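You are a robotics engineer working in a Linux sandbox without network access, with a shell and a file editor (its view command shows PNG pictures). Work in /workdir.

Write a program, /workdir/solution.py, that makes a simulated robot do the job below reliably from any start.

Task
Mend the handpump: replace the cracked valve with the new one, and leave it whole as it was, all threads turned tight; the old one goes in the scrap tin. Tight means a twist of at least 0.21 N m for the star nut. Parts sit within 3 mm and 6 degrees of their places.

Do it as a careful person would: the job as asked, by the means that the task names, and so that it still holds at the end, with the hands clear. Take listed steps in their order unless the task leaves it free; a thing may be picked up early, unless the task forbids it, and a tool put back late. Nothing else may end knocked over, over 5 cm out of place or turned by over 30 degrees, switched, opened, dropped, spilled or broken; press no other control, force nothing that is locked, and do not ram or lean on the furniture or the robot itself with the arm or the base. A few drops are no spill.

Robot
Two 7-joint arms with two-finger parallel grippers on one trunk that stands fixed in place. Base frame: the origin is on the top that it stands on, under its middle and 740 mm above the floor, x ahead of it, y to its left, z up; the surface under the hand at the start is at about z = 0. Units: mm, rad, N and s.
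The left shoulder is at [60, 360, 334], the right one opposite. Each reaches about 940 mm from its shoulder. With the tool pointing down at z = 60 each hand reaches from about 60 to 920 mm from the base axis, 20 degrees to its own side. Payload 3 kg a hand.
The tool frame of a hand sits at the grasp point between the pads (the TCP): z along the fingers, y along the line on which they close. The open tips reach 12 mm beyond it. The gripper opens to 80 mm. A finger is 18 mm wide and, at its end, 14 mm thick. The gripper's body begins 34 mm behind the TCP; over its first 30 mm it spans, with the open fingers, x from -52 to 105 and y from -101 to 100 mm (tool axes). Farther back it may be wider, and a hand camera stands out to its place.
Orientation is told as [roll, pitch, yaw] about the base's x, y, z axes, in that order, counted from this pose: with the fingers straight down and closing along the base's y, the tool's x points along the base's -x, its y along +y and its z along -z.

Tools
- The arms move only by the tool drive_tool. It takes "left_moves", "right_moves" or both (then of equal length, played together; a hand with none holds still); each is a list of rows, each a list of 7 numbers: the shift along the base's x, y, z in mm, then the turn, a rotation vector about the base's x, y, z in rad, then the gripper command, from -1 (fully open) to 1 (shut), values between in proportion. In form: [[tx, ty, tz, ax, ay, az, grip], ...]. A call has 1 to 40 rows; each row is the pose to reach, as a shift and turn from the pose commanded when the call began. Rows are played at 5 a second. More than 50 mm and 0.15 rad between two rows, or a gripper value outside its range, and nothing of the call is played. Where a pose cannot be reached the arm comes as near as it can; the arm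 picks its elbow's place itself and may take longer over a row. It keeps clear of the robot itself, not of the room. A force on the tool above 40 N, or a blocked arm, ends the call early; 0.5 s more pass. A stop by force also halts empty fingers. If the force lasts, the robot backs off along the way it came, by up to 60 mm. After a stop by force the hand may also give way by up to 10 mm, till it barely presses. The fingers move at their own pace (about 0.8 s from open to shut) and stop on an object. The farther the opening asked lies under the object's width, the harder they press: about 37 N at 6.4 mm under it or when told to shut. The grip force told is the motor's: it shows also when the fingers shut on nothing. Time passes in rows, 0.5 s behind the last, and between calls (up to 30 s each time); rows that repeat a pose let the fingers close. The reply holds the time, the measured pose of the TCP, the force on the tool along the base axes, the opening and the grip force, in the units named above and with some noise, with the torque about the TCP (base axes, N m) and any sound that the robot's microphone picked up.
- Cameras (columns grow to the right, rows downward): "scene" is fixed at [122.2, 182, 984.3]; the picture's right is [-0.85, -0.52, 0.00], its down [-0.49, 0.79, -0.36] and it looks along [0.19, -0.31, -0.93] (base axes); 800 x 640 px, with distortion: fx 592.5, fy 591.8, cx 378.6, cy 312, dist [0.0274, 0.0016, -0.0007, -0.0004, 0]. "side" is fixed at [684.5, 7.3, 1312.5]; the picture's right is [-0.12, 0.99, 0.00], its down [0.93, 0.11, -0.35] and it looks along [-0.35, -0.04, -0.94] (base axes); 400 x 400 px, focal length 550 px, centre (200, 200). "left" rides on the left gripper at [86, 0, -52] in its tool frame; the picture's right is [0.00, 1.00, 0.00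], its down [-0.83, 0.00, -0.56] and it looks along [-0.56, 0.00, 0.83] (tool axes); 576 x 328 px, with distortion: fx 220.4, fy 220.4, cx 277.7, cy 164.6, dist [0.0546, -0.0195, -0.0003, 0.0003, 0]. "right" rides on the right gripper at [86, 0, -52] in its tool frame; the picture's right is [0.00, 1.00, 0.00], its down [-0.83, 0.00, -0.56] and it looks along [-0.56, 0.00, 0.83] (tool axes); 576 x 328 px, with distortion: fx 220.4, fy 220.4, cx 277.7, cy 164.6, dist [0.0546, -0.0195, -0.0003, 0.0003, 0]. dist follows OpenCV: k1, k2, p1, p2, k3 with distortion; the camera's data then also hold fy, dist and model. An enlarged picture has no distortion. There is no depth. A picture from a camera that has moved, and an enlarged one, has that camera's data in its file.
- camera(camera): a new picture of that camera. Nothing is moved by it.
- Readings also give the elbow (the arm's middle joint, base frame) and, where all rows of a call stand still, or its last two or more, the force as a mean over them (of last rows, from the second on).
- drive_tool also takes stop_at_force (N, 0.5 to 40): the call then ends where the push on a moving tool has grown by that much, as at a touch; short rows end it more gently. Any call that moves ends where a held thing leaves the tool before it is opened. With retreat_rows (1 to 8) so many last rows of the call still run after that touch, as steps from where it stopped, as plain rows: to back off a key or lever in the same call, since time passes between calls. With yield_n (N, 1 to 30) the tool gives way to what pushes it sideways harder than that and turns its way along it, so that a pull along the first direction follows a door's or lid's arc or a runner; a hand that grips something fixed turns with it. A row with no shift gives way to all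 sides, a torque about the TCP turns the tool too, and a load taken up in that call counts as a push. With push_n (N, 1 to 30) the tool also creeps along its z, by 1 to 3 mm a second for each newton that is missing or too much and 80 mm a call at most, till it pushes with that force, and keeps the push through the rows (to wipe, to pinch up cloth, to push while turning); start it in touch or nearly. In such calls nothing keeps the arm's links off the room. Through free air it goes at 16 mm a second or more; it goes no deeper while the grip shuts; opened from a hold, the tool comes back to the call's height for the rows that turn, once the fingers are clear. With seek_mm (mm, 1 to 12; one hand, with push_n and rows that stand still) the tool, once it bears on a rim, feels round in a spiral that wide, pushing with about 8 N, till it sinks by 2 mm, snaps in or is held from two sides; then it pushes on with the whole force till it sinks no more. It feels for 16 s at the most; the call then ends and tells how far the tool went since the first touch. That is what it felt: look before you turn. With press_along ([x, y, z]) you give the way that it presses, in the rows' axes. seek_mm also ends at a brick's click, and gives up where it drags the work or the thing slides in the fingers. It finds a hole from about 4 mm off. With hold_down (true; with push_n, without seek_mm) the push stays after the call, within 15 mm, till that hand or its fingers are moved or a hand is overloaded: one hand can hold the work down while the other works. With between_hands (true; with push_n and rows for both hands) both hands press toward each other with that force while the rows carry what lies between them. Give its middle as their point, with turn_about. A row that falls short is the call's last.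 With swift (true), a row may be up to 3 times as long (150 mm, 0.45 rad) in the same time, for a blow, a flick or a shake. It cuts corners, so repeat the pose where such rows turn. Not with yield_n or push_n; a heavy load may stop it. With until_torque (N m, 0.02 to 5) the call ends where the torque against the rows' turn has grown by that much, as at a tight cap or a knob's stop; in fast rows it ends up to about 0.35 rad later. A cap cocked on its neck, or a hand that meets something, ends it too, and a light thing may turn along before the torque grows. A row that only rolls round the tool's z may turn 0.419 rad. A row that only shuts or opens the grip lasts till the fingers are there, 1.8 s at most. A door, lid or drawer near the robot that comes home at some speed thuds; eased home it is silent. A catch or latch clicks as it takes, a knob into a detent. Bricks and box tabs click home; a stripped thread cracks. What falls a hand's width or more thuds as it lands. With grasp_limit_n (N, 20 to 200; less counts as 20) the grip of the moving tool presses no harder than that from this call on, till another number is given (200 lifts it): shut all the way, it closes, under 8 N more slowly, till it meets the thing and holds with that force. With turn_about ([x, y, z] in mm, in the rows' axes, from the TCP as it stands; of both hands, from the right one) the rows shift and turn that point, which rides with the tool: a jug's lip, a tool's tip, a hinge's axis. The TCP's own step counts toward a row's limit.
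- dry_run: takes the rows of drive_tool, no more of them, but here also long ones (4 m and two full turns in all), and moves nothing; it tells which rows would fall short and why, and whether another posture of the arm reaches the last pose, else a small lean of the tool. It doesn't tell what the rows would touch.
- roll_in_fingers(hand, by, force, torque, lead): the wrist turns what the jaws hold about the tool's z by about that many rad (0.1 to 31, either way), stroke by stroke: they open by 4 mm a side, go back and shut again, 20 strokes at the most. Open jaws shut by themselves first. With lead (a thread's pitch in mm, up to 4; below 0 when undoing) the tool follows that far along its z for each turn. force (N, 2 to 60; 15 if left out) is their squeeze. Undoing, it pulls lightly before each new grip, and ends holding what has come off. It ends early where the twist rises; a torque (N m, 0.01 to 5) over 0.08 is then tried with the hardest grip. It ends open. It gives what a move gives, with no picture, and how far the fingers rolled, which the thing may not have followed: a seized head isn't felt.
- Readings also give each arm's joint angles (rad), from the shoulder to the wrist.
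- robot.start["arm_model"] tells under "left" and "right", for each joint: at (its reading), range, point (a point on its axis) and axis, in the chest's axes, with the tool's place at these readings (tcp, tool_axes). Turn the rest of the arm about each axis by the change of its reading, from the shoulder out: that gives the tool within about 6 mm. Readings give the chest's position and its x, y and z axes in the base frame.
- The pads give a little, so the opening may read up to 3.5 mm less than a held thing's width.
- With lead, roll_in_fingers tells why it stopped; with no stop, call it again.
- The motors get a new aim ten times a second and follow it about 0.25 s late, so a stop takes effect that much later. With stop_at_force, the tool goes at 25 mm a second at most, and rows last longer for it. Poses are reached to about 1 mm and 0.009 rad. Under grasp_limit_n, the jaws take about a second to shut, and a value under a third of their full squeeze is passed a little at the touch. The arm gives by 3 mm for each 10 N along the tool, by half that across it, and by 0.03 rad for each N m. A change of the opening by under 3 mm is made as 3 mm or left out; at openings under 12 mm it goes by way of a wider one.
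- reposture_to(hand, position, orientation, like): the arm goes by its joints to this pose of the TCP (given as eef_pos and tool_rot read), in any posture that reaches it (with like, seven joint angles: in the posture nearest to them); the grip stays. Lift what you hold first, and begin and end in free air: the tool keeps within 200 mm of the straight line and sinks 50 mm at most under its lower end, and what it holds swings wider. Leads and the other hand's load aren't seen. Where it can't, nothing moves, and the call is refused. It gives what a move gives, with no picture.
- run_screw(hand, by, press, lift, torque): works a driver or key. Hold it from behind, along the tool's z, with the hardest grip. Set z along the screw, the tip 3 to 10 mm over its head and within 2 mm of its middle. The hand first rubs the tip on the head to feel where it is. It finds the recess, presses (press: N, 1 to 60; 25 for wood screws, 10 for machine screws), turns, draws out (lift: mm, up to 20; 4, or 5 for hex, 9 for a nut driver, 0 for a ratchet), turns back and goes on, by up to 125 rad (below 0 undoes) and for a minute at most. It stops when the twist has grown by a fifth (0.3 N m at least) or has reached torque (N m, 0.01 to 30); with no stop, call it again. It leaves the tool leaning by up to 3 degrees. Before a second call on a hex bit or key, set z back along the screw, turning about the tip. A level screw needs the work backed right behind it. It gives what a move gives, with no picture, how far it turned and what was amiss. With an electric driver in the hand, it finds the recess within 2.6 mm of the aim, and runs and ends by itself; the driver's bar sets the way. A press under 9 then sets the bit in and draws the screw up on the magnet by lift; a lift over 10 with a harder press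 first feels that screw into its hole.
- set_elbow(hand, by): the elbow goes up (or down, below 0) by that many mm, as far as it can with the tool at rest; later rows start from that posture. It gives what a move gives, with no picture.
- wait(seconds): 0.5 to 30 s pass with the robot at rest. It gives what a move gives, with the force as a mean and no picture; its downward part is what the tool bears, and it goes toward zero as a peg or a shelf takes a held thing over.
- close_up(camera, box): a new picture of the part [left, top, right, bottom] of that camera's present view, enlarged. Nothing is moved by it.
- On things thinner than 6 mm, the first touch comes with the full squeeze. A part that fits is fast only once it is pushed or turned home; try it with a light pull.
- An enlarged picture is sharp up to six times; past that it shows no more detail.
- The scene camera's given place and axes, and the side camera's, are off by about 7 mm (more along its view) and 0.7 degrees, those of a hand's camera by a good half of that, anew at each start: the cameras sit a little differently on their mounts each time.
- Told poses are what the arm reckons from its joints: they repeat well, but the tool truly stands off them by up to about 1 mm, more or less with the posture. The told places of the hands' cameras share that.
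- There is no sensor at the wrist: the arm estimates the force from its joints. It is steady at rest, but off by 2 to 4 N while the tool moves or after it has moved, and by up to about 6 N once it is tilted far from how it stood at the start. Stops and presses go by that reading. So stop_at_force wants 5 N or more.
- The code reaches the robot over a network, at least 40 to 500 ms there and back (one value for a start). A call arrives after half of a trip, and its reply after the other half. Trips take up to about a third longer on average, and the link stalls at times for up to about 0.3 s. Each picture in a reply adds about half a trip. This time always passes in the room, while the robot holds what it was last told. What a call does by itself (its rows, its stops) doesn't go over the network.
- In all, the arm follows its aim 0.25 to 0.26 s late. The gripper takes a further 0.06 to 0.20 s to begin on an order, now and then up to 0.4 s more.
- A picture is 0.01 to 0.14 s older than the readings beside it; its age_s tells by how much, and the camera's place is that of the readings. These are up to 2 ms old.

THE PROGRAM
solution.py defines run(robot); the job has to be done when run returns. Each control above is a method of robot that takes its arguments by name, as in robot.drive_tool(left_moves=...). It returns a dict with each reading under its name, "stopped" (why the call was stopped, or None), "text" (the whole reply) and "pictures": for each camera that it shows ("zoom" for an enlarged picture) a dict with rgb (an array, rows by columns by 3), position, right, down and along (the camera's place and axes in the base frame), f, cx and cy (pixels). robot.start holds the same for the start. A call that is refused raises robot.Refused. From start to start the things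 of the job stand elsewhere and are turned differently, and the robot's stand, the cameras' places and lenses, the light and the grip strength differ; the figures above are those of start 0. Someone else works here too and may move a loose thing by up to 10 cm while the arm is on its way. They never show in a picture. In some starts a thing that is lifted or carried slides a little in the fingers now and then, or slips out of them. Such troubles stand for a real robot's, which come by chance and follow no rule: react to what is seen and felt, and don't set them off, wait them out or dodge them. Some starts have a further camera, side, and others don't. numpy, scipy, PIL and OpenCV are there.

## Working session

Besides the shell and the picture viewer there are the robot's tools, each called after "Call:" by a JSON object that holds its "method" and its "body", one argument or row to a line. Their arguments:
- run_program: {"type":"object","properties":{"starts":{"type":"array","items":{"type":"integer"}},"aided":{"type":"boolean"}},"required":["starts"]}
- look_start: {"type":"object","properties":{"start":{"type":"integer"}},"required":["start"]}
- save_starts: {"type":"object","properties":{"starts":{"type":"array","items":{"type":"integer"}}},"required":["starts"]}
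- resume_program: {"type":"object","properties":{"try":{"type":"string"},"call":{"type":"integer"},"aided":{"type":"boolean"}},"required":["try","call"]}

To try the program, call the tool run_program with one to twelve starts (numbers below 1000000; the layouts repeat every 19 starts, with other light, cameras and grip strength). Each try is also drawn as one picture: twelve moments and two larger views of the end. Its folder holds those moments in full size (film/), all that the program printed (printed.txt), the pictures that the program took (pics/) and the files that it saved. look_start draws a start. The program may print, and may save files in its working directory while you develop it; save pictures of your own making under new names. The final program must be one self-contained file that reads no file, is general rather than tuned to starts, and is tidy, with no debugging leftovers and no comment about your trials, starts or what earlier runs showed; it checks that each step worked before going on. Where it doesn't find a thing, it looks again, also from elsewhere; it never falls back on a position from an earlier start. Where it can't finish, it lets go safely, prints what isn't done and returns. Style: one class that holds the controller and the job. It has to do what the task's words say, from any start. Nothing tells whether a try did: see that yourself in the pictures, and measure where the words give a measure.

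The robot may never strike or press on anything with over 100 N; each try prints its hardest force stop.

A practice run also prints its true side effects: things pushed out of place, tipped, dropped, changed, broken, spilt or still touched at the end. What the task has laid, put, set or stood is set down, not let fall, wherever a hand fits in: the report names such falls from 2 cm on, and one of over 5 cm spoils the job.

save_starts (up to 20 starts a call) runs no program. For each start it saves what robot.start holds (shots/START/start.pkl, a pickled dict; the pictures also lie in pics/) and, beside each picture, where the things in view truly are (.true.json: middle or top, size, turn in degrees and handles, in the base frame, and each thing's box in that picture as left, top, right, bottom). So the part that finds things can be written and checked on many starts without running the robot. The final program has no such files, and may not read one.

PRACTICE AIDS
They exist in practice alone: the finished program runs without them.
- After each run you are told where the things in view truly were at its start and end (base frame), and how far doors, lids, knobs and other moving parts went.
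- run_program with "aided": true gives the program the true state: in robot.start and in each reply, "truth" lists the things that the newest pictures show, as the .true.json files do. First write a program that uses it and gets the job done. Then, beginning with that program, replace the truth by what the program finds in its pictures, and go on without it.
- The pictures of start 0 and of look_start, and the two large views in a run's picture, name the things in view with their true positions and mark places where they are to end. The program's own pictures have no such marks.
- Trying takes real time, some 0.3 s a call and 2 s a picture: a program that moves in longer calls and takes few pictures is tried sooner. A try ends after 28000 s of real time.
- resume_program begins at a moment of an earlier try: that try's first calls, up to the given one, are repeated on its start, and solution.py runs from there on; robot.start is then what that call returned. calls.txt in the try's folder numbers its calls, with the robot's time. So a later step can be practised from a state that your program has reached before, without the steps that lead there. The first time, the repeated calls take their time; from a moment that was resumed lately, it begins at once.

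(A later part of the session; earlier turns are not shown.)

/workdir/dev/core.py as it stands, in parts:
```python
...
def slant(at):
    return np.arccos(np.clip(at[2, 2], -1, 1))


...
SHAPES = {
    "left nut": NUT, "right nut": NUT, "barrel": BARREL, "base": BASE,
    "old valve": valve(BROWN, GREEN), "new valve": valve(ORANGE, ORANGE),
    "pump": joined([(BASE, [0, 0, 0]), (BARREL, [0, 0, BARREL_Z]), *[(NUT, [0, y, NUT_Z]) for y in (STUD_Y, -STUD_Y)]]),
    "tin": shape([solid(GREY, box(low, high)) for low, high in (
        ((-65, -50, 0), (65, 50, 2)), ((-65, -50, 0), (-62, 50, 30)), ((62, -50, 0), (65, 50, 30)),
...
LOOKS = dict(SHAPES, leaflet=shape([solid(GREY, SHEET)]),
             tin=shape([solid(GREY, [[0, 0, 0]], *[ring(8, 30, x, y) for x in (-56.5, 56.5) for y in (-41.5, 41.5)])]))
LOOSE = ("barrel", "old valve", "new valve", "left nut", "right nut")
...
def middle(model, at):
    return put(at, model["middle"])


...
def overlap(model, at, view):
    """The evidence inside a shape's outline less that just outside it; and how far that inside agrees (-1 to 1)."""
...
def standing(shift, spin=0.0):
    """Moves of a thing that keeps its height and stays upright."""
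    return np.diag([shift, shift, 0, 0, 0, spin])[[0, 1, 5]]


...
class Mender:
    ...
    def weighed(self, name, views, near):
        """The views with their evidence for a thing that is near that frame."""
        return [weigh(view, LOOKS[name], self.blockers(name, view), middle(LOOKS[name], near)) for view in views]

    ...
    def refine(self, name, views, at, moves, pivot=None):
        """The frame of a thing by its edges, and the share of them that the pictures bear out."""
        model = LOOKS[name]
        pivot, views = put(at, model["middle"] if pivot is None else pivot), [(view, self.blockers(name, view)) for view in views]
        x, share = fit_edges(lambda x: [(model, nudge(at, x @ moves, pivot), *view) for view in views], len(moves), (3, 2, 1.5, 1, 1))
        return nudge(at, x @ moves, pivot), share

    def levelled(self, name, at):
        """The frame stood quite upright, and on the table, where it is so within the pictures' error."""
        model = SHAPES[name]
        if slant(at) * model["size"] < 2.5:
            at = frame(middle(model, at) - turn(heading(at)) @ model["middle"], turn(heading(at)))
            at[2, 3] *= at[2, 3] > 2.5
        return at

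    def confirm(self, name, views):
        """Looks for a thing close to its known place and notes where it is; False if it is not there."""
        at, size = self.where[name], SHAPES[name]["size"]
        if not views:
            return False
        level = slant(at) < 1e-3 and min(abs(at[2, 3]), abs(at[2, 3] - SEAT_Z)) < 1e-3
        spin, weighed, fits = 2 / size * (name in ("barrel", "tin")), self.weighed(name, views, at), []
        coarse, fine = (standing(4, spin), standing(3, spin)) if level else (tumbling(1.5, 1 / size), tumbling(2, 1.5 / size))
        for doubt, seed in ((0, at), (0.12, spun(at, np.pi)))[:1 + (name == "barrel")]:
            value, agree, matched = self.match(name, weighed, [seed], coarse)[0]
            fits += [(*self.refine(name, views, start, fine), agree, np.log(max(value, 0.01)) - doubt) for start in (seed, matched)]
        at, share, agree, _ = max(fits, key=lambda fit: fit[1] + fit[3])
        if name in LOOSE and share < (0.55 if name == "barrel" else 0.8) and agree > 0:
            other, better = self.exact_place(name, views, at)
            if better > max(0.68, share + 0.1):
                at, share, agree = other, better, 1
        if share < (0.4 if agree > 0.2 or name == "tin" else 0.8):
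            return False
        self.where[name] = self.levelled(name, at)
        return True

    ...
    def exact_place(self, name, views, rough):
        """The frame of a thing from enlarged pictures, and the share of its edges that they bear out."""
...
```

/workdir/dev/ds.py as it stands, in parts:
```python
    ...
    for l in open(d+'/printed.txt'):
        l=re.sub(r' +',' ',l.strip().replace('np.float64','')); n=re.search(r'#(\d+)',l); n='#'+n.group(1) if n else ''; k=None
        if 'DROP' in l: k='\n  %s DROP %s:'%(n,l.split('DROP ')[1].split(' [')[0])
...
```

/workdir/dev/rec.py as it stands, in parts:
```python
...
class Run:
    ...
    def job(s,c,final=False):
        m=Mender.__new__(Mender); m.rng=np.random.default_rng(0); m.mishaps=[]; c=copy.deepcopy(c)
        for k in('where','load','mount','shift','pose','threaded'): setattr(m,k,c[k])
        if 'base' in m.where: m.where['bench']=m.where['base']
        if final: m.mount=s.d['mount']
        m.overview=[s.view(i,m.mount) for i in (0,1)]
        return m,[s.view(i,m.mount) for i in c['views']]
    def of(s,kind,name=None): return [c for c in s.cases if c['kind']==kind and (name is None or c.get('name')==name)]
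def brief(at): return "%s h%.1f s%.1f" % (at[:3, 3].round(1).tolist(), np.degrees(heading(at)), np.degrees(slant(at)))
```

```bash
cd /workdir; python dev/sm.py 031; grep -c -E "unwind|REPOSTURE" runs/031*/printed.txt
```

```text
== 031_start3002 dry 0 done 13 43 t1129 end | #198 t513 exact old valve 1 [378.2, -47.4, 54.8] h0.7 s0.0 share 0.83 ; #204 slide old valve [0.1, -2.6, -5.1] sh 0.88  s1.6 ; #281 high 5.0 ; #282 feel high 0.3 [-1.6 -0.4] ; tw(12) 0.23 0.44 0.53 ; tw(17) 0.24 0.51 0.41
== 031_start3003 dry 0 done 13 23 t1173 end | #18 t9 exact new valve 1 [652.8, 290.7, 115.5] h-59.2 s140.9 share 0.16 ; #20 t9 exact new valve 1 [652.4, 164.9, 107.8] h20.2 s48.8 share 0.14 ; #194 t457 right stop: stopped in row 10 (right hand): the held thing left the tool; the commanded | F [-1.1, 0.3, -0.4] | [] ; Trouble: the barrel has left the fingers. ; #202 t466 exact barrel 2 [331.1, 199.1, 43.2] h34.8 s88.1 share 0.82 ; #215 slide barrel [77.7, -9.9, -90.8] sh 0.82  s42.8 ; #218 slide barrel [3.7, 1.0, 0.2] sh 0.78  s1.9 ; #230 t534 exact old valve 1 [277.7, 51.5, 54.9] h168.1 s0.0 share 0.91 ; #236 t542 exact old valve 2 [277.8, 51.8, 55.2] h-3.4 s0.0 share 0.80 ; #240 slide old valve [-0.4, -2.1, -5.1] sh 0.90  s0.1 ; #242 t554 left stop: stopped in row 5 (left hand): the held thing left the tool; the commanded p | F [0.1, 1.0, 0.6] | [] ; Trouble: the old valve has left the fingers. ; #250 t563 exact old valve 2 [273.1, 27.2, 54.1] h141.5 s0.0 share 0.82 ; #301 t642 exact new valve 2 [282.9, 33.8, 74.8] h143.9 s128.6 share 0.80 ; #304 t651 right stop: stopped in row 5 (right hand): the held thing left the tool; the commanded | F [-1.4, 0.5, 0.9] | [] ; Trouble: the new valve has left the fingers. ; #312 t659 exact new valve 2 [278.3, 48.1, 51.2] h0.1 s0.0 share 0.81 ;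 tw(13) 0.27 0.52 0.67 ; #425 t927 exact left nut 2 [431.0, 320.5, 0.0] h121.7 s0.0 share 0.52 ; Trouble: the jaws did not shut on the left nut. ; #435 t944 exact left nut 1 [362.4, 368.5, -0.0] h-0.6 s0.0 share 0.78 ; tw(13) 0.20 0.31 0.53
== 031_start3004 dry 0 done 13 34 t1073 end | #204 t501 exact old valve 1 [278.4, 51.3, 54.0] h7.4 s0.0 share 0.88 ; #210 slide old valve [-1.0, -3.2, -2.1] sh 0.81  s3.9 ; tw(10) 0.19 0.49 0.36 ; #352 high 5.0 ; #353 feel high 0.1 [-0.2 -1.4] ; tw(16) 0.01 0.62 0.57
== 031_start3005 dry 0 done 13 42 t1116 end | #200 t508 exact old valve 1 [377.3, 97.4, 55.7] h104.6 s0.0 share 0.92 ; #206 t516 exact old valve 2 [377.1, 98.3, 52.8] h-3.0 s0.0 share 0.75 ; #210 slide old valve [-0.6, 2.1, -3.9] sh 0.94  s0.7 ; #280 high 6.6 ; #281 feel high 0.3 [-1.5 0.3] ; tw(15) 0.13 0.47 0.71 ; tw(14) 0.15 0.25 0.61
== 031_start3006 dry 2 done 13 64 t1066 end | #164 slide left nut [0.0, -0.0, -3.1] sh 0.97  s0.3 ; #197 t460 exact old valve 1 [378.5, 52.8, 54.5] h9.5 s0.0 share 0.88 ; #199 t464 exact old valve 2 [378.5, 52.7, 53.6] h0.8 s0.0 share 0.79 ; #203 slide old valve [0.1, -1.9, -3.8] sh 0.84  s0.3 ; #225 t507 exact new valve 2 [153.4, 250.5, 3.0] h-7.0 s0.0 share 0.46 ; Trouble: the jaws did not shut on the new valve. ; #235 t522 exact new valve 2 [88.0, 198.7, -0.0] h9.5 s0.0 share 0.88 ; #239 t531 exact new valve 1 [88.9, 200.5, -0.0] h6.0 s0.0 share 0.84 ; #256 t559 exact new valve 2 [380.3, 44.4, 55.2] h101.0 s0.0 share 0.73 ; tw(15) 0.38 0.29 0.61 ; tw(16) 0.18 0.51 0.55
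== 031_start3007 dry 0 done 13 80 t1138 end | #203 t496 exact old valve 1 [327.6, 1.7, 54.3] h74.5 s0.0 share 0.85 ; #209 t504 exact old valve 2 [327.6, 1.1, 53.0] h-169.4 s0.0 share 0.75 ; #213 slide old valve [-0.5, -1.8, -3.4] sh 0.85  s0.1 ; #217 slide old valve [-0.3, -0.7, -5.3] sh 0.88  s0.1 ; #248 t575 exact new valve 2 [329.4, -11.9, 68.3] h74.7 s178.9 share 0.80 ; #289 high 4.0 ; #290 feel high -1.2 [-1.1 -0.3] ; tw(15) -0.16 0.39 0.78 ; tw(23) 0.04 0.64 0.23
== 031_start3008 dry 0 done 13 86 t1171 end | #204 t513 exact old valve 1 [278.9, 1.6, 54.2] h74.9 s0.0 share 0.92 ; #234 t564 exact new valve 2 [204.7, 166.6, 25.2] h55.3 s162.6 share 0.40 ; Trouble: the jaws did not shut on the new valve. ; #244 t582 exact new valve 2 [173.5, 213.7, 0.0] h-8.5 s0.0 share 0.82 ; #280 high 23.6 ; tw(16) 0.06 0.55 0.77 ; tw(19) -0.01 0.56 0.41
== 031_start3009 dry 0 done 13 42 t1039 end | #200 t473 exact old valve 1 [378.4, -47.3, 54.6] h-3.4 s0.0 share 0.82 ; #202 t477 exact old valve 2 [378.3, -46.9, 55.0] h7.3 s0.0 share 0.79 ; #206 slide old valve [0.3, -1.7, -2.9] sh 0.65  s0.2 ; #210 slide old valve [-0.3, -1.9, -2.7] sh 0.89  s0.4 ; tw(15) 0.08 0.75 0.54 ; tw(15) 0.30 0.36 0.67
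== 031_start3010 dry 0 done 13 57 t1040 end | #203 t476 exact old valve 1 [327.7, 96.2, 56.0] h-89.2 s0.0 share 0.90 ; #213 slide old valve [-0.7, 1.8, -4.7] sh 0.64  s0.1 ; tw(18) 0.17 0.56 0.53 ; tw(15) 0.21 0.40 0.52
== 031_start3011 dry 0 done 13 42 t1062 end | #200 t485 exact old valve 1 [378.1, 1.7, 53.7] h8.0 s0.0 share 0.83 ; #206 slide old valve [-0.1, -1.8, -4.0] sh 0.87  s2.4 ; #275 slide right nut [-0.0, 0.2, -4.2] sh 0.73  s0.5 ; tw(15) 0.19 0.70 0.70 ; tw(15) 0.37 0.33 0.63
== 031_start3012 dry 2 done 13 55 t1122 end | #203 t502 exact old valve 1 [279.6, 52.7, 54.1] h-4.3 s0.0 share 0.84 ; #205 t507 exact old valve 2 [279.6, 52.6, 53.6] h5.8 s0.0 share 0.79 ; #244 t580 exact new valve 2 [285.0, 39.8, 64.5] h-146.3 s178.5 share 0.85 ; #248 t591 exact barrel 1 [393.9, -380.2, 0.0] h2.1 s0.0 share 0.82 ; tw(16) 0.28 0.48 0.44 ; tw(16) 0.15 0.50 0.46
== 031_start3013 dry 0 done 13 75 t1335 end | #164 t483 left stop: stopped in row 7 (left hand): the held thing left the tool; the commanded p | F [-0.6, -1.7, 3.8] | [] ; Trouble: the left nut has left the fingers. ; #172 t493 exact left nut 1 [396.2, 189.4, -0.0] h36.5 s0.0 share 0.75 ; #201 t561 exact old valve 1 [378.7, 54.2, 55.0] h79.3 s0.0 share 0.85 ; #211 slide old valve [-0.5, -2.1, -2.6] sh 0.86  s0.1 ; #246 t652 exact new valve 2 [378.8, 40.2, 67.5] h165.5 s178.7 share 0.83 ; #252 t667 exact new valve 1 [377.6, 66.9, 75.1] h-130.7 s132.1 share 1.00 ; #259 t709 exact new valve 1 [379.4, 37.2, 73.9] h-176.6 s178.4 share 1.00 ; #266 t752 confirm new valve False [379.4, 37.2, 73.9] h-176. ; #271 t754 exact new valve 1 [298.5, -85.2, 21.2] h-36.6 s143.4 share 0.41 ; #273 t754 exact new valve 1 [404.0, 73.8, 59.8] h-167.8 s176.9 share 0.76 ; #281 t771 exact new valve 3 [378.5, 52.3, 50.4] h5.9 s0.0 share 0.73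 ; #320 high 5.5 ; #321 feel high 0.6 [-0.3 -0.9] ; tw(11) -0.02 0.41 0.44 ; tw(16) -0.05 0.36 0.49
runs/031_start3002/printed.txt:0
runs/031_start3003/printed.txt:0
runs/031_start3004/printed.txt:0
runs/031_start3005/printed.txt:0
runs/031_start3006/printed.txt:0
runs/031_start3007/printed.txt:0
runs/031_start3008/printed.txt:0
runs/031_start3009/printed.txt:0
runs/031_start3010/printed.txt:0
runs/031_start3011/printed.txt:0
runs/031_start3012/printed.txt:0
runs/031_start3013/printed.txt:0
```

View /workdir/runs/031_start3013/film.png

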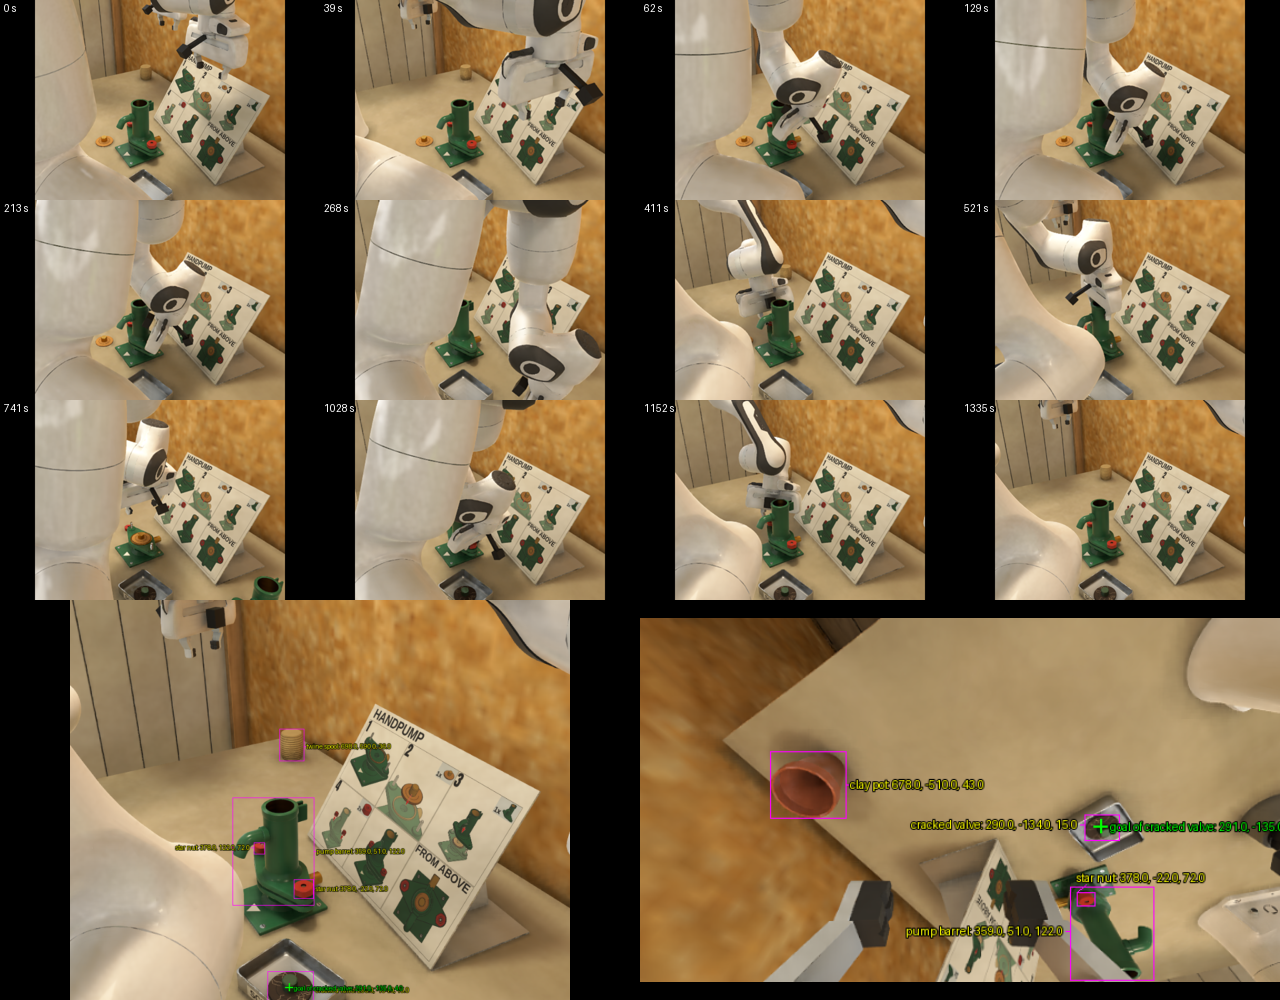

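```bash
cd /workdir; for s in 3013:236:285 3003:285:315 3007:240:252 3012:236:250; do IFS=: read r a b <<< "$s"; echo "=== $r"; awk -v a=$a -v b=$b '{ if (match($0,/#[0-9]+/)) { n=substr($0,RSTART+1,RLENGTH-1)+0; if (n>=a && n<=b) print } }' runs/031_start$r/printed.txt | sed 's/np.float64//g' | cut -c1-210; done
```

```text
=== 3013
#236 t630 travel right [378.  51. 114.] [90. -0.  0.] via [[288.0, 168.0, 63.0], [270.0, 110.0, 88.0]]
#238 t635 load new valve [378.6, 51.7, 94.8] h-0.1 s0.3 moved [ 0.   0.1 -0.1] [0.94, 0.96, 0.93, 0.95] 
   #241 t643 right stop: stopped in row 8 (right hand): touch; the  | F [1.6, -4.0, -1.3] | []
#241 t643 touch_down high -0.7 [1.6, -4.0, -1.3]
#246 t652 exact new valve 2 [378.8, 40.2, 67.5] h165.5 s178.7 share 0.83 
#246 t652 confirm new valve True [378.6, 49.1, 53.5] h1.4 s0.0 [0.73, 0.78, 0.59, 0.59, 0.59, 0.59, 0.6, 0.59, 0.57, 0.71, 1.0, 0.67] 
#247 t652 travel right [ 440. -500.  345.] [60.  0.  0.] via [[379.0, 51.0, 165.0]]
#249 t660 travel left [379.  49. 184.] [-89.   0.   0.] via [[440.0, 500.0, 345.0]]
#252 t667 exact new valve 1 [377.6, 66.9, 75.1] h-130.7 s132.1 share 1.00 
#252 t667 confirm new valve True [377.6, 66.9, 75.1] h-130.7 s132.1 [0.8, 0.75, 1.0, 1.0, 1.0, 1.0, 1.0, 1.0, 0.87, 1.0, 1.0] 
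#253 t667 travel left [440. 500. 345.] [-60.   0.   0.] via [[378.0, 49.0, 184.0]]
#256 t702 travel right [379.  36. 186.] [93. 15.  0.] via [[440.0, -500.0, 345.0]]
#259 t709 exact new valve 1 [379.4, 37.2, 73.9] h-176.6 s178.4 share 1.00 
#259 t709 confirm new valve True [379.4, 37.2, 73.9] h-176.6 s178.4 [0.44, 0.34, 0.57, 0.53, 0.52, 0.75, 0.72, 0.51, 0.79, 1.0, 1.0] 
#260 t709 travel right [ 440. -500.  345.] [60.  0.  0.] via [[379.0, 37.0, 185.0]]
#263 t745 travel left [439. 117. 130.] [-127.   60.    1.] via [[440.0, 500.0, 345.0]]
#266 t752 confirm new valve False [379.4, 37.2, 73.9] h-176.6 s178.4 [0.47, 0.38] 
#269 t754 rough new valve ['[303.7, -74.0, 23.6] h-146.3 s141.6', '[416.4, 87.2, 47.3] h134.6 s27.8']
#271 t754 exact new valve 1 [298.5, -85.2, 21.2] h-36.6 s143.4 share 0.41 
#273 t754 exact new valve 1 [404.0, 73.8, 59.8] h-167.8 s176.9 share 0.76 
#274 t754 travel right [ 380. -300.  345.] [90.  0.  0.] via [[440.0, -500.0, 345.0]]
#276 t767 travel left [380. 300. 345.] [-90.   0.   0.] via [[439.0, 117.0, 130.0]]
#279 t771 rough new valve ['[379.5, 52.9, 48.6] h7.7 s1.2', '[378.9, 21.8, 25.1] h-72.3 s135.6']
#281 t771 exact new valve 3 [378.5, 52.3, 50.4] h5.9 s0.0 share 0.73 
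#282 t771 travel left [440. 500. 345.] [-60.   0.   0.] via [[380.0, 300.0, 346.0]]
#284 t784 travel right [ 490. -361.  182.] [-1.  0.  0.] via [[379.0, -300.0, 345.0]]
=== 3003
#285 t620 travel right [278.  48. 114.] [120.   0.   0.] via [[272.0, 190.0, 64.0], [272.0, 190.0, 180.0], [278.0, 48.0, 180.0]]
#287 t624 load new valve [277.9, 48.4, 93.7] h-30.3 s0.2 moved [ 0.1 -0.2 -0.4] [0.94, 0.94, 0.94, 0.92] 
   #290 t630 right stop: stopped in row 6 (right hand): touch; the  | F [-0.3, 0.2, -1.0] | []
#290 t630 touch_down high 1.5 [-0.3, 0.2, -1.0]
#295 t637 confirm new valve True [278.4, 49.3, 52.3] h-29.6 s6.5 [0.82, 0.56] 
#296 t637 travel right [279.  48. 182.] [109.   0.  -0.] via [[278.0, 50.0, 167.0]]
#299 t640 confirm new valve True [278.6, 48.7, 54.6] h-29.5 s7.7 [0.85, 0.54] 
#301 t642 exact new valve 2 [282.9, 33.8, 74.8] h143.9 s128.6 share 0.80 
#301 t642 confirm new valve True [278.4, 49.0, 51.9] h-30.1 s5.6 [0.79, 0.58, 0.48, 0.78, 0.78, 0.52, 0.52, 0.48, 0.59, 0.59, 1.0, 0.6] 
   #304 t651 right stop: stopped in row 5 (right hand): the held thing left the tool; the commanded  | F [-1.4, 0.5, 0.9] | []
#310 t659 rough new valve ['[282.0, 37.9, 70.5] h93.9 s142.4', '[272.5, 64.6, 22.5] h142.5 s141.3']
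#312 t659 exact new valve 2 [278.3, 48.1, 51.2] h0.1 s0.0 share 0.81 
#313 t659 travel right [ 440. -500.  345.] [60.  0.  0.] via [[279.0, 47.0, 215.0]]
#315 t670 travel left [371. 439. 182.] [-0.  0.  0.] via [[440.0, 500.0, 346.0]]
=== 3007
#240 t561 load new valve [326.7, -0.0, 94.3] h45.1 s0.2 moved [-0.   0.2 -0.2] [0.9, 0.91, 0.9, 0.9] 
   #243 t567 right stop: stopped in row 6 (right hand): touch; the  | F [-0.8, -1.1, 1.4] | []
#243 t567 touch_down high -0.2 [-0.8, -1.1, 1.4]
#248 t575 exact new valve 2 [329.4, -11.9, 68.3] h74.7 s178.9 share 0.80 
#248 t575 confirm new valve True [327.3, -2.0, 50.6] h44.8 s0.0 [0.79, 0.58, 0.79, 0.78, 0.63, 0.78, 0.78, 0.79, 0.58, 0.79, 1.0, 0.61] 
#249 t575 travel right [ 440. -500.  345.] [60.  0.  0.] via [[326.0, -1.0, 164.0]]
#251 t582 travel left [490. 360. 182.] [0. 0. 0.] via [[440.0, 500.0, 345.0]]
=== 3012
#236 t566 load new valve [278.6, 50.6, 93.4] h-75.3 s0.3 moved [0.1 0.  0. ] [0.85, 0.84, 0.85, 0.85] 
   #239 t573 right stop: stopped in row 8 (right hand): touch; the  | F [0.4, 2.4, 2.0] | []
#239 t573 touch_down high -0.3 [0.4, 2.4, 2.0]
#244 t580 exact new valve 2 [285.0, 39.8, 64.5] h-146.3 s178.5 share 0.85 
#244 t580 confirm new valve True [279.1, 50.9, 50.1] h-74.9 s0.0 [0.78, 0.72, 0.72, 0.69, 0.71, 0.72, 0.72, 0.72, 0.75, 0.74, 1.0, 0.69] 
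#245 t580 travel right [ 431. -340.  182.] [-0.  0.  0.] via [[291.0, 31.0, 163.0]]
#248 t591 exact barrel 1 [393.9, -380.2, 0.0] h2.1 s0.0 share 0.82 
#248 t591 confirm barrel True [393.9, -380.2, 0.0] h2.1 s0.0 [0.14, 0.17, 0.14, 0.14, 0.46, 0.24, 0.27, 0.49, 0.46, 0.45, 0.75, 0.24, 0.25, 0.22, 0.31, 0.42, 0.22, 0.25, 0.37, 0.82] 
#249 t591 travel right [ 394. -380.  182.] [2. 0. 0.] via [[430.0, -340.0, 181.0]]
```

```bash
cd /workdir; cat dev/rec.py; cat dev/show.py; cat dev/t7.py; for s in 3006:218:240 3008:228:246 3003:418:437 3008:272:290; do IFS=: read r a b <<< "$s"; echo "=== $r"; awk -v a=$a -v b=$b '{ if (match($0,/#[0-9]+/)) { n=substr($0,RSTART+1,RLENGTH-1)+0; if (n>=a && n<=b) print } }' runs/031_start$r/printed.txt | sed 's/np.float64//g' | cut -c1-210; done
```

```text
import pickle,numpy as np,copy,importlib
import core
from core import *
from show import *
np.set_printoptions(suppress=True,linewidth=170)
class Run:
    def __init__(s,name):
        s.d=pickle.load(open(f'/workdir/runs/{name}/rec.pkl','rb')); s.cases=s.d['cases']; s.pics=s.d['pics']; s.name=name
    def view(s,i,mount=None):
        p=s.pics[i]; v=read_picture(p['pic']); h=p['hand']
        return dict(v,hand=h,tool=p['tool'],eye=p['tool']@(mount or s.d['mount'])[h],tone=v['tone']-s.d['table'][h],fingers=fingers(p['gap']),truth=p['truth'],gap=p['gap'],id=i,load=p.get('load'))
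    def job(s,c,final=False):
        m=Mender.__new__(Mender); m.rng=np.random.default_rng(0); m.mishaps=[]; c=copy.deepcopy(c)
        for k in('where','load','mount','shift','pose','threaded'): setattr(m,k,c[k])
        if 'base' in m.where: m.where['bench']=m.where['base']
        if final: m.mount=s.d['mount']
        m.overview=[s.view(i,m.mount) for i in (0,1)]
        return m,[s.view(i,m.mount) for i in c['views']]
    def of(s,kind,name=None): return [c for c in s.cases if c['kind']==kind and (name is None or c.get('name')==name)]
def brief(at): return "%s h%.1f s%.1f" % (at[:3, 3].round(1).tolist(), np.degrees(heading(at)), np.degrees(slant(at)))
import cv2,numpy as np,core
from core import *
def rgb_of(view): return np.ascontiguousarray((cv2.cvtColor(view['lab'],cv2.COLOR_Lab2BGR).clip(0,1)*255).astype(np.uint8))
def draw(view,things,k=1,im=None,col=(0,255,255)):
    if im is None: im=cv2.resize(rgb_of(view),None,fx=k,fy=k,interpolation=cv2.INTER_CUBIC)
    for model,at in things:
        try: p,_=edge_points(model,at,view,[t for t in things if t[1] is not at]+[(view['fingers'],view['tool'])])
        except Exception: continue
        for q in project(view,put(at,p)): cv2.circle(im,tuple(int(x) for x in ((q+0.5)*k-0.5)*8),8,col,-1,shift=3)
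    return im
def evid(view,ev=None):
    ev=colour_evidence(view['tone']) if ev is None else ev; pal=np.array([[0,0,0],[0,200,0],[0,0,255],[0,160,255],[40,60,120],[255,200,200],[0,0,0]])
    return (np.einsum('chw,cd->hwd',ev.clip(0),pal)).clip(0,255).astype(np.uint8)
def mont(ims,cols,out,w=None):
    w=w or ims[0].shape[1]; ims=[cv2.resize(i,(w,w*328//576),interpolation=cv2.INTER_AREA) for i in ims]
    while len(ims)%cols: ims.append(np.zeros_like(ims[0]))
    cv2.imwrite(out,np.vstack([np.hstack(ims[i:i+cols]) for i in range(0,len(ims),cols)]))
# replays recorded perception cases: t7.py kinds run...
from rec import *
import sys,time
TRUE = {"barrel": "pump barrel", "old valve": "cracked valve", "new valve": "new valve", "left nut": "star nut","right nut": "star nut", "tin": "scrap tin", "pump": "pump barrel", "leaflet": "leaflet"}
BIAS=np.zeros(3)
def err(name,at,views):
    seen=[t for v in views[::-1] for t in v['truth'] if t['name']==TRUE[name]]
    if not seen or name=='leaflet': return ''
    model=SHAPES['barrel' if name=='pump' else name]
    c=put(at,model['middle']*[0,0,1]+([-20.5,0,0] if model is BARREL else 0)+np.array([0,0,54*(name=='pump')]))
    t=min(seen,key=lambda t:np.linalg.norm(c-t['centre'])); return 'err %s tilt %s'%((c-t['centre']-BIAS).round(1),t.get('tilt'))
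if __name__=='__main__':
  kinds=sys.argv[1].split(','); lim=int(sys.argv[2])
  for run in sys.argv[3:]:
    r=Run(run); cnt={}
    b=[t['centre'] for p in r.pics[:4] for t in p['truth'] if t['name']=='pump barrel']
    BIAS=(r.cases[-1]['where']['base'][:3,3]-b[0]-[19.7,0,0])*[1,1,0] if b else np.zeros(3)
    for k,c in enumerate(r.cases):
        name=c.get('name') or (c['load'][c['hand']][0] if c['kind']=='load' else '')
        if c['kind'] not in kinds and c['kind']+':'+name not in kinds: continue
        cnt[c['kind'],name]=cnt.get((c['kind'],name),0)+1
        if cnt[c['kind'],name]>lim: continue
        m,views=r.job(c); t=time.time(); log=[]
        om,orf=m.match,m.refine
        def mt(*a,**k): o=om(*a,**k); log.append('a%.2f'%o[0][1]); return o
        def rf(*a,**k): o=orf(*a,**k); log.append('s%.2f'%o[1]); return o
        m.match,m.refine=mt,rf
        if c['kind']=='confirm': ok=m.confirm(name,views); out=(ok,brief(m.where[name]),err(name,m.where[name],views),*log)
        if c['kind']=='rough': f=m.rough_places(name,views); out=[brief(a)+' '+err(name,a,views) for a in f[:2]]
        if c['kind']=='exact': at,sh=m.exact_place(name,views,c['rough']); out=(len(views),brief(at),round(sh,2),err(name,at,views))
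        if c['kind']=='load':
            m.close_views=lambda *a:views; m.check_load(c['hand'],*c['args']); at=views[0]['tool']@m.load[c['hand']][1]; out=(brief(at),err(name,at,views),*log)
        print(run[4:],k,c['kind'],name,*out,'%.1fs'%(time.time()-t))
=== 3006
#220 t499 travel right [187. 219. 122.] [137.  25.   0.] via [[440.0, -500.0, 345.0]]
#223 t506 confirm new valve True [151.8, 251.7, 0.0] h121.9 s0.0 [0.89, 0.89] 
#225 t507 exact new valve 2 [153.4, 250.5, 3.0] h-7.0 s0.0 share 0.46 
#225 t507 confirm new valve True [151.8, 251.7, 0.0] h121.9 s0.0 [0.51, 0.51, 0.44, 0.44, 0.45, 0.43, 0.39, 0.27, 0.45, 0.32, 0.68, 0.25] 
#233 t522 rough new valve ['[90.7, 199.2, 2.0] h4.1 s3.6', '[137.2, 252.1, 65.7] h10.2 s123.9']
#235 t522 exact new valve 2 [88.0, 198.7, -0.0] h9.5 s0.0 share 0.88 
#236 t522 travel right [ 92. 174. 127.] [99. 12.  0.] via [[191.0, 216.0, 132.0]]
#239 t531 exact new valve 1 [88.9, 200.5, -0.0] h6.0 s0.0 share 0.84 
#239 t531 confirm new valve True [89.1, 198.7, 0.0] h9.5 s0.0 [0.8, 0.8, 0.84, 0.83, 0.82, 0.84, 0.84, 0.81, 0.84, 0.43, 0.84] 
=== 3008
#229 t556 travel right [217. 160. 127.] [159.  12.   0.] via [[440.0, -500.0, 345.0]]
#232 t563 confirm new valve True [194.4, 169.1, 0.0] h-5.6 s0.0 [0.91, 0.91] 
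#234 t564 exact new valve 2 [204.7, 166.6, 25.2] h55.3 s162.6 share 0.40 
#234 t564 confirm new valve True [194.4, 169.1, 0.0] h-5.6 s0.0 [0.57, 0.56, 0.35, 0.36, 0.37, 0.38, 0.39, 0.4, 0.56, 0.32, 0.52, 0.25] 
#242 t582 rough new valve ['[176.7, 212.8, 3.8] h-2.6 s6.7']
#244 t582 exact new valve 2 [173.5, 213.7, 0.0] h-8.5 s0.0 share 0.82 
#245 t582 travel right [183. 190. 127.] [112.  12.   0.] via [[219.0, 160.0, 137.0]]
=== 3003
#418 t917 travel right [ 440. -500.  345.] [60.  0.  0.] via [[278.0, -25.0, 121.0]]
#420 t922 travel left [442. 367. 117.] [-104.   25.    0.] via [[440.0, 500.0, 345.0]]
#423 t926 confirm left nut True [430.8, 319.6, 0.0] h-28.9 s0.0 [0.91, 0.91] 
#425 t927 exact left nut 2 [431.0, 320.5, 0.0] h121.7 s0.0 share 0.52 
#425 t927 confirm left nut True [430.8, 319.6, 0.0] h-28.9 s0.0 [0.51, 0.51, 0.51, 0.51, 0.52, 0.51, 0.51, 0.51, 0.44, 0.42, 0.93, 0.12] 
#433 t944 rough left nut ['[362.8, 369.1, 0.2] h5.8 s1.2', '[393.1, 406.4, 41.9] h111.1 s75.2']
#435 t944 exact left nut 1 [362.4, 368.5, -0.0] h-0.6 s0.0 share 0.78 
#436 t944 travel left [397. 403. 117.] [-136.   25.    0.] via [[444.0, 370.0, 126.0]]
=== 3008
#275 t641 load barrel [330.0, 301.2, 44.0] h0.3 s0.3 moved [ 0.2 -0.1  0.6] [0.8, 0.73, 0.79, 0.79] 
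#276 t641 travel right [278.  -0. 209.] [180.  -0.   0.] via [[329.0, 301.0, 155.0], [309.0, 180.0, 209.0]]
#278 t646 load barrel [279.8, -0.8, 98.7] h-0.2 s0.3 moved [ 0.7 -0.   0.3] [0.77, 0.73, 0.76, 0.77] 
   #280 t650 right stop: stopped in row 7 (right hand): touch; the  | F [-1.2, -0.8, -5.3] | []
#280 t650 touch_down high 23.6 [-1.2, -0.8, -5.3]
#282 t652 load barrel [276.9, 0.2, 97.8] h-0.2 s0.2 moved [ 0.3 -0.1  0.3] [0.75, 0.72, 0.77, 0.79] 
   #285 t659 right stop: stopped in row 8 (right hand): touch; the  | F [0.0, -0.4, -4.9] | []
#285 t659 touch_down high 0.7 [0.0, -0.4, -4.9]
#290 t667 confirm barrel True [279.2, -0.1, 54.0] h-0.2 s0.0 [0.71, 0.74, 0.66, 0.46] 
```

```bash
cd /workdir/dev; cat t26.py t27.py t28.py | cut -c1-220; cat > t29.py <<'E'
# share of the newest view alone in each recorded confirm with two views
from rec import *
import sys,glob,os
for d in sorted(sum((glob.glob(f'/workdir/runs/{p}*') for p in sys.argv[1:]),[])):
    r=Run(os.path.basename(d)); out=[]
    for c in r.of('confirm'):
        if len(c['views'])<2 or not c['out'][0]: continue
        m,views=r.job(c); name=c['name']; at=c['out'][1]
        sh=[m.refine(name,[v],at,standing(3))[1] for v in views]
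        ag=[overlap(LOOKS[name],at,w)[1] for w in m.weighed(name,views,at)]
        if sh[-1]<0.6 or ag[-1]<0.3: out.append('#%d %s s%d %.2f/%.2f a%.2f/%.2f'%(c['call'],name,np.degrees(slant(at)),*sh,*ag))
    print(r.name,'; '.join(out),flush=True)
E
export OMP_NUM_THREADS=1; (python t29.py 031 > /tmp/a.txt &  python t29.py 024 029 > /tmp/b.txt; wait); cat /tmp/a.txt /tmp/b.txt
```

```text
from rec import *
import time,sys
from scipy.optimize import differential_evolution as de
for run in ('025_start2003','025_start2004'):
  for off in (0,1):
    r=Run(run); c=[c for c in r.of('exact') if 'nut' in c['name'] and c['out'][1]>0.7 and len(c['views'])>1][-1]; name=c['name']; m,views=r.job(c); at=c['out'][0]
    m.where.pop(name,0)
    if off: del m.where['barrel'],m.where['left nut']
    T=m.things(); ctr=middle(NUT,at); FP=finger_points(4); pts=put(at,SKINS[name])
    res=[]
    for way in ring(1,0,n=8):
        rooms=[distance(pts+l*way,T) for l in (0,8,20,40)]
        if min(rooms)<min(rooms[0],0)-1.5: continue
        def f(x):
            p=pad_pose([*(ctr[:2]-way[:2]*(x[4])+x[5]*np.array([-way[1],way[0]])),x[3]],*x[:3])
            ps=[p+[*way*l,0,0,0] for l in (0,20,40)]+[backed(p,l) for l in (25,50,80)]
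            return -min(m.room(ps,PALM,T),m.room(ps,FP,T)+2,m.room([p,ps[3]],FP,[(NUT,at)])+2)
        o=de(f,[(-np.pi,np.pi),(-0.9,0.7),(-0.4,0.4),(8,18),(26,40),(-14,14)],maxiter=12,popsize=10,seed=1,polish=False)
        res.append((round(-o.fun),np.degrees(np.arctan2(way[1],way[0])).round(),np.degrees(o.x[:3]).round().tolist(),o.x[3:].round().tolist()))
    print(run,off,*sorted(res)[::-1][:3],flush=True)
from rec import *
r=Run('025_start2004'); c=[c for c in r.of('exact') if 'nut' in c['name'] and c['out'][1]>0.7 and len(c['views'])>1][-1]; name=c['name']; m,views=r.job(c); at=c['out'][0]
m.where.pop(name,0); T=m.things(); res=[]; print(at[:3,2].round(2))
for (yaw,roll) in jaw_lines(at):
  if abs(yaw)<=np.pi:
    for tilt in np.arange(-60,61,7.5):
      for h in(12,3.5):
        p=pad_pose(put(at,[0,0,h]),yaw,rad(tilt),roll)
        ps=[p+x*UP for x in (0,24,60)]+[backed(p,l) for l in (20,45,70,95)]
        res.append((round(min(m.room(ps,PALM,T),m.room(ps,finger_points(53),T)+2.5)),np.degrees(p[3:]).round().tolist(),h,round(m.room(ps,PALM,T)),round(m.room(ps,PALM,m.things('leaflet'))),round(m.room(ps[3:]+ps[:1],PAL
for x in sorted(res)[::-1][:6]: print(x)
from rec import *
import glob
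ims=[]
for run in ('029_start2020','029_start2019','029_start2017'):
    r=Run(run); b=r.cases[-1]['where']['base'][:3,3]
    g=np.mgrid[620:-520:-4,900:-900:-4,0:1].reshape(3,285,450).transpose(1,2,0)+[b[0],b[1],0]; ls=[]
    for i,p in enumerate(r.pics):
        if p['pic']['f']<230 and p['tool'][2,3]>330:
            v=r.view(i); im=sample(rgb_of(v).astype(np.float32),project(v,g),np.nan); im[((g-v['eye'][:3,3])@v['eye'][:3,2]<20)|(project(v,g)[...,1]>235)]=np.nan; ls.append(im)
    im=np.nan_to_num(np.nanmedian(ls[:14],0)).astype(np.uint8).copy()
    for x in (400,450): cv2.line(im,(0,(620-x)//4),(60,(620-x)//4),(255,0,0)); cv2.line(im,(390,(620-x)//4),(450,(620-x)//4),(255,0,0))
    ims.append(im); print(b.round())
cv2.imwrite('/tmp/m.png',np.hstack(ims))
031_start3002 
031_start3003 #425 left nut s0 0.91/0.12 a0.95/-1.00
031_start3004 
031_start3005 
031_start3006 #225 new valve s0 0.89/0.22 a0.93/-1.03
031_start3007 
031_start3008 #234 new valve s0 0.91/0.19 a0.93/-0.89
031_start3009 
031_start3010 
031_start3011 
031_start3012 
031_start3013 
024_start1995 
024_start1996 
024_start1997 
024_start1998 #370 left nut s0 0.92/0.25 a0.95/-0.97
024_start1999 #223 new valve s0 0.89/0.18 a0.94/-1.04
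024_start2000 
024_start2001 
024_start2005 
024_start2010 
024_start2011 
024_start2012 
024_start2013 
029_start2002 
029_start2003 
029_start2004 #113 right nut s178 0.85/0.00 a0.30/-0.99
029_start2006 #123 right nut s178 0.89/0.18 a0.95/-1.00
029_start2007 
029_start2008 #359 new valve s0 0.92/0.18 a0.93/-1.05
029_start2009 #1849 new valve s141 0.90/0.79 a0.74/-0.05; #2059 right nut s0 0.96/0.09 a0.94/-1.00
029_start2014 
029_start2015 #368 new valve s0 0.94/0.11 a0.94/-0.87
029_start2017 #106 right nut s0 0.86/0.84 a0.20/-0.09
029_start2019 
029_start2020 #301 old valve s28 0.85/0.95 a0.70/0.27; #317 old valve s0 0.98/0.97 a0.02/-0.05; #473 right nut s178 0.83/0.00 a0.08/-0.99; #489 right nut s178 0.82/0.00 a0.08/-0.99; #505 right nut s178 0.82/0.00 a-0.11/-0.99
```

```bash
cd /workdir/dev; python - <<'E'
s=open('core.py').read()
old=s[s.index('        if name in LOOSE and share < (0.55 if name == "barrel" else 0.8) and agree > 0:'):s.index('        self.where[name] = self.levelled(name, at)\n        return True')]
new='''        if slant(at) > 0.3 and len(views) > 1 and share < (0.55 if name == "barrel" else 0.8) and agree > 0:
            other, better = self.exact_place(name, views, at)
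            if better > max(0.68, share + 0.1):
                at, share, agree = other, better, 1
        latest = self.refine(name, views[-1:], at, fine)[1]
        if latest < 0.4 or share < (0.4 if agree > 0.2 or name == "tin" else 0.8):
            return False
'''
s=s.replace(old,new); open('core.py','w').write(s)
E
cat > t30.py <<'E'
# replays confirm; lists the cases whose verdict or place changes
from rec import *
import sys,glob,os
for d in sorted(sum((glob.glob(f'/workdir/runs/{p}*') for p in sys.argv[1:]),[])):
    r=Run(os.path.basename(d)); out=[]
    for c in r.of('confirm'):
        m,views=r.job(c); name=c['name']; ok=m.confirm(name,views); at=m.where[name]; was=c['out'][1]
        if ok!=c['out'][0] or ok and (np.linalg.norm(middle(SHAPES[name],at)-middle(SHAPES[name],was))>2 or abs(slant(at)-slant(was))>0.1):
            out.append('#%d %s %s %s <- %s %s'%(c['call'],name,ok,brief(at),c['out'][0],brief(was)))
    print(r.name,*out,sep='\n   ',flush=True)
E
export OMP_NUM_THREADS=1; (timeout 550 python t30.py 031 > /tmp/a.txt &  timeout 550 python t30.py 029 > /tmp/b.txt; wait); cat /tmp/a.txt /tmp/b.txt | cut -c1-170
```

```text
031_start3002
   #198 old valve True [377.3, -49.2, 50.0] h-0.0 s0.0 <- True [378.2, -47.4, 54.8] h0.7 s0.0
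031_start3003
   #186 barrel True [276.3, 49.3, 53.4] h-0.0 s0.0 <- True [278.9, 49.3, 55.4] h-0.1 s0.0
   #230 old valve True [276.7, 49.7, 50.0] h0.0 s0.0 <- True [277.7, 51.5, 54.9] h168.1 s0.0
   #425 left nut False [430.8, 319.6, 0.0] h-28.9 s0.0 <- True [430.8, 319.6, 0.0] h-28.9 s0.0
031_start3004
   #204 old valve True [277.7, 49.7, 50.0] h-0.1 s0.0 <- True [278.4, 51.3, 54.0] h7.4 s0.0
031_start3005
   #200 old valve True [376.2, 99.6, 50.0] h0.1 s0.0 <- True [377.3, 97.4, 55.7] h104.6 s0.0
031_start3006
   #197 old valve True [377.7, 51.0, 50.0] h0.1 s0.0 <- True [378.5, 52.8, 54.5] h9.5 s0.0
   #225 new valve False [151.8, 251.7, 0.0] h121.9 s0.0 <- True [151.8, 251.7, 0.0] h121.9 s0.0
031_start3007
   #203 old valve True [327.5, -0.0, 50.0] h-0.1 s0.0 <- True [327.6, 1.7, 54.3] h74.5 s0.0
031_start3008
   #204 old valve True [278.4, -0.2, 50.0] h0.0 s0.0 <- True [278.9, 1.6, 54.2] h74.9 s0.0
   #234 new valve False [194.4, 169.1, 0.0] h-5.6 s0.0 <- True [194.4, 169.1, 0.0] h-5.6 s0.0
031_start3009
   #200 old valve True [377.8, -49.3, 50.0] h-0.3 s0.0 <- True [378.4, -47.3, 54.6] h-3.4 s0.0
031_start3010
   #203 old valve True [326.9, 98.4, 50.0] h-0.1 s0.0 <- True [327.7, 96.2, 56.0] h-89.2 s0.0
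031_start3011
   #200 old valve True [377.7, 0.1, 50.0] h-0.1 s0.0 <- True [378.1, 1.7, 53.7] h8.0 s0.0
031_start3012
   #203 old valve True [279.2, 50.6, 50.0] h-0.2 s0.0 <- True [279.6, 52.7, 54.1] h-4.3 s0.0
   #248 barrel False [430.6, -340.2, 0.0] h-0.5 s0.0 <- True [393.9, -380.2, 0.0] h2.1 s0.0
031_start3013
   #201 old valve True [378.2, 52.3, 50.0] h-0.0 s0.0 <- True [378.7, 54.2, 55.0] h79.3 s0.0
   #246 new valve True [378.9, 51.8, 50.6] h-0.1 s5.8 <- True [378.6, 49.1, 53.5] h1.4 s0.0
   #252 new valve True [378.8, 52.2, 55.2] h1.5 s4.9 <- True [377.6, 66.9, 75.1] h-130.7 s132.1
   #259 new valve True [378.0, 67.4, 74.4] h-130.6 s132.2 <- True [379.4, 37.2, 73.9] h-176.6 s178.4
029_start2002
   #234 old valve True [377.2, -50.3, 50.0] h0.0 s0.0 <- True [377.8, -48.3, 54.7] h68.9 s0.0
029_start2003
029_start2004
   #113 right nut False [368.4, -97.0, 15.5] h178.2 s179.0 <- True [368.4, -97.0, 15.5] h177.9 s179.0
   #161 right nut True [514.3, -381.9, 18.4] h168.0 s179.3 <- True [514.2, -381.8, 0.0] h35.7 s0.0
   #245 barrel True [376.9, 1.2, 53.5] h-0.1 s0.0 <- True [379.2, 1.0, 55.1] h0.0 s0.0
   #268 old valve True [377.0, 1.8, 50.0] h0.0 s0.0 <- True [377.7, 3.5, 54.6] h1.4 s0.0
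029_start2006
   #123 right nut False [384.7, -83.8, 13.9] h177.8 s178.8 <- True [384.7, -83.8, 13.9] h178.7 s178.6
   #246 old valve True [377.1, 50.4, 50.0] h0.4 s0.0 <- True [376.3, 52.2, 54.6] h35.0 s0.0
   #402 right nut True [451.9, -92.8, 0.0] h-26.4 s0.0 <- True [454.5, -93.1, 15.7] h178.1 s178.8
   #467 right nut True [449.5, 319.6, 18.9] h176.5 s176.4 <- True [449.7, 319.9, 16.6] h178.4 s174.5
   #472 right nut True [450.1, 320.6, 19.8] h-179.1 s179.5 <- True [449.8, 321.9, 0.0] h-10.6 s0.0
029_start2007
   #150 right nut True [419.3, -413.2, 2.8] h-90.0 s0.0 <- True [419.5, -413.6, 0.0] h-91.4 s0.0
   #257 old valve True [379.7, 50.3, 50.0] h-0.0 s0.0 <- True [378.8, 52.1, 54.5] h104.1 s0.0
   #398 new valve True [379.1, 49.4, 53.7] h0.4 s4.7 <- True [378.0, 66.0, 74.3] h-84.1 s128.9
029_start2008
   #262 barrel True [376.5, 51.0, 53.6] h-0.3 s0.0 <- True [378.9, 51.0, 55.5] h0.0 s0.0
   #359 new valve False [374.2, -289.4, 0.0] h12.7 s0.0 <- True [374.2, -289.4, 0.0] h12.7 s0.0
029_start2009
   #2059 right nut False [422.9, -131.9, 0.0] h10.3 s0.0 <- True [422.9, -131.9, 0.0] h10.3 s0.0
029_start2014
   #266 old valve True [379.0, -50.0, 50.0] h0.1 s0.0 <- True [378.3, -48.3, 54.1] h-4.2 s0.0
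029_start2015
   #281 old valve True [276.6, 49.9, 50.0] h0.1 s0.0 <- True [277.8, 51.8, 55.5] h23.0 s0.0
   #368 new valve False [372.3, -290.2, 0.0] h-73.1 s0.0 <- True [372.3, -290.2, 0.0] h-73.1 s0.0
029_start2017
   #207 left nut False [273.6, -6.8, 0.0] h-8.7 s0.0 <- True [272.6, -22.0, 0.0] h-8.7 s0.0
   #257 old valve True [378.4, 98.6, 50.0] h0.1 s0.0 <- True [379.1, 96.7, 54.9] h-45.7 s0.0
   #263 old valve True [379.0, 97.1, 53.4] h-46.4 s0.0 <- True [379.3, 96.2, 55.7] h-46.5 s0.0
   #323 old valve True [377.7, 53.2, 69.8] h-50.7 s147.8 <- True [377.7, 53.4, 72.4] h-53.3 s145.9
029_start2019
   #234 old valve True [328.2, 0.6, 50.0] h-0.0 s0.0 <- True [329.0, 2.2, 54.3] h-107.8 s0.0
029_start2020
   #277 old valve True [277.6, 1.3, 50.0] h-0.0 s0.0 <- True [278.4, 2.8, 54.0] h-5.4 s0.0
   #473 right nut False [304.3, -90.1, 15.9] h169.8 s178.9 <- True [304.3, -90.1, 15.7] h171.6 s178.2
   #489 right nut False [304.2, -90.0, 15.4] h140.0 s178.3 <- True [304.3, -90.0, 15.4] h139.1 s178.3
   #505 right nut False [304.2, -90.0, 14.9] h169.6 s177.7 <- True [304.2, -90.0, 15.3] h169.0 s178.1
```

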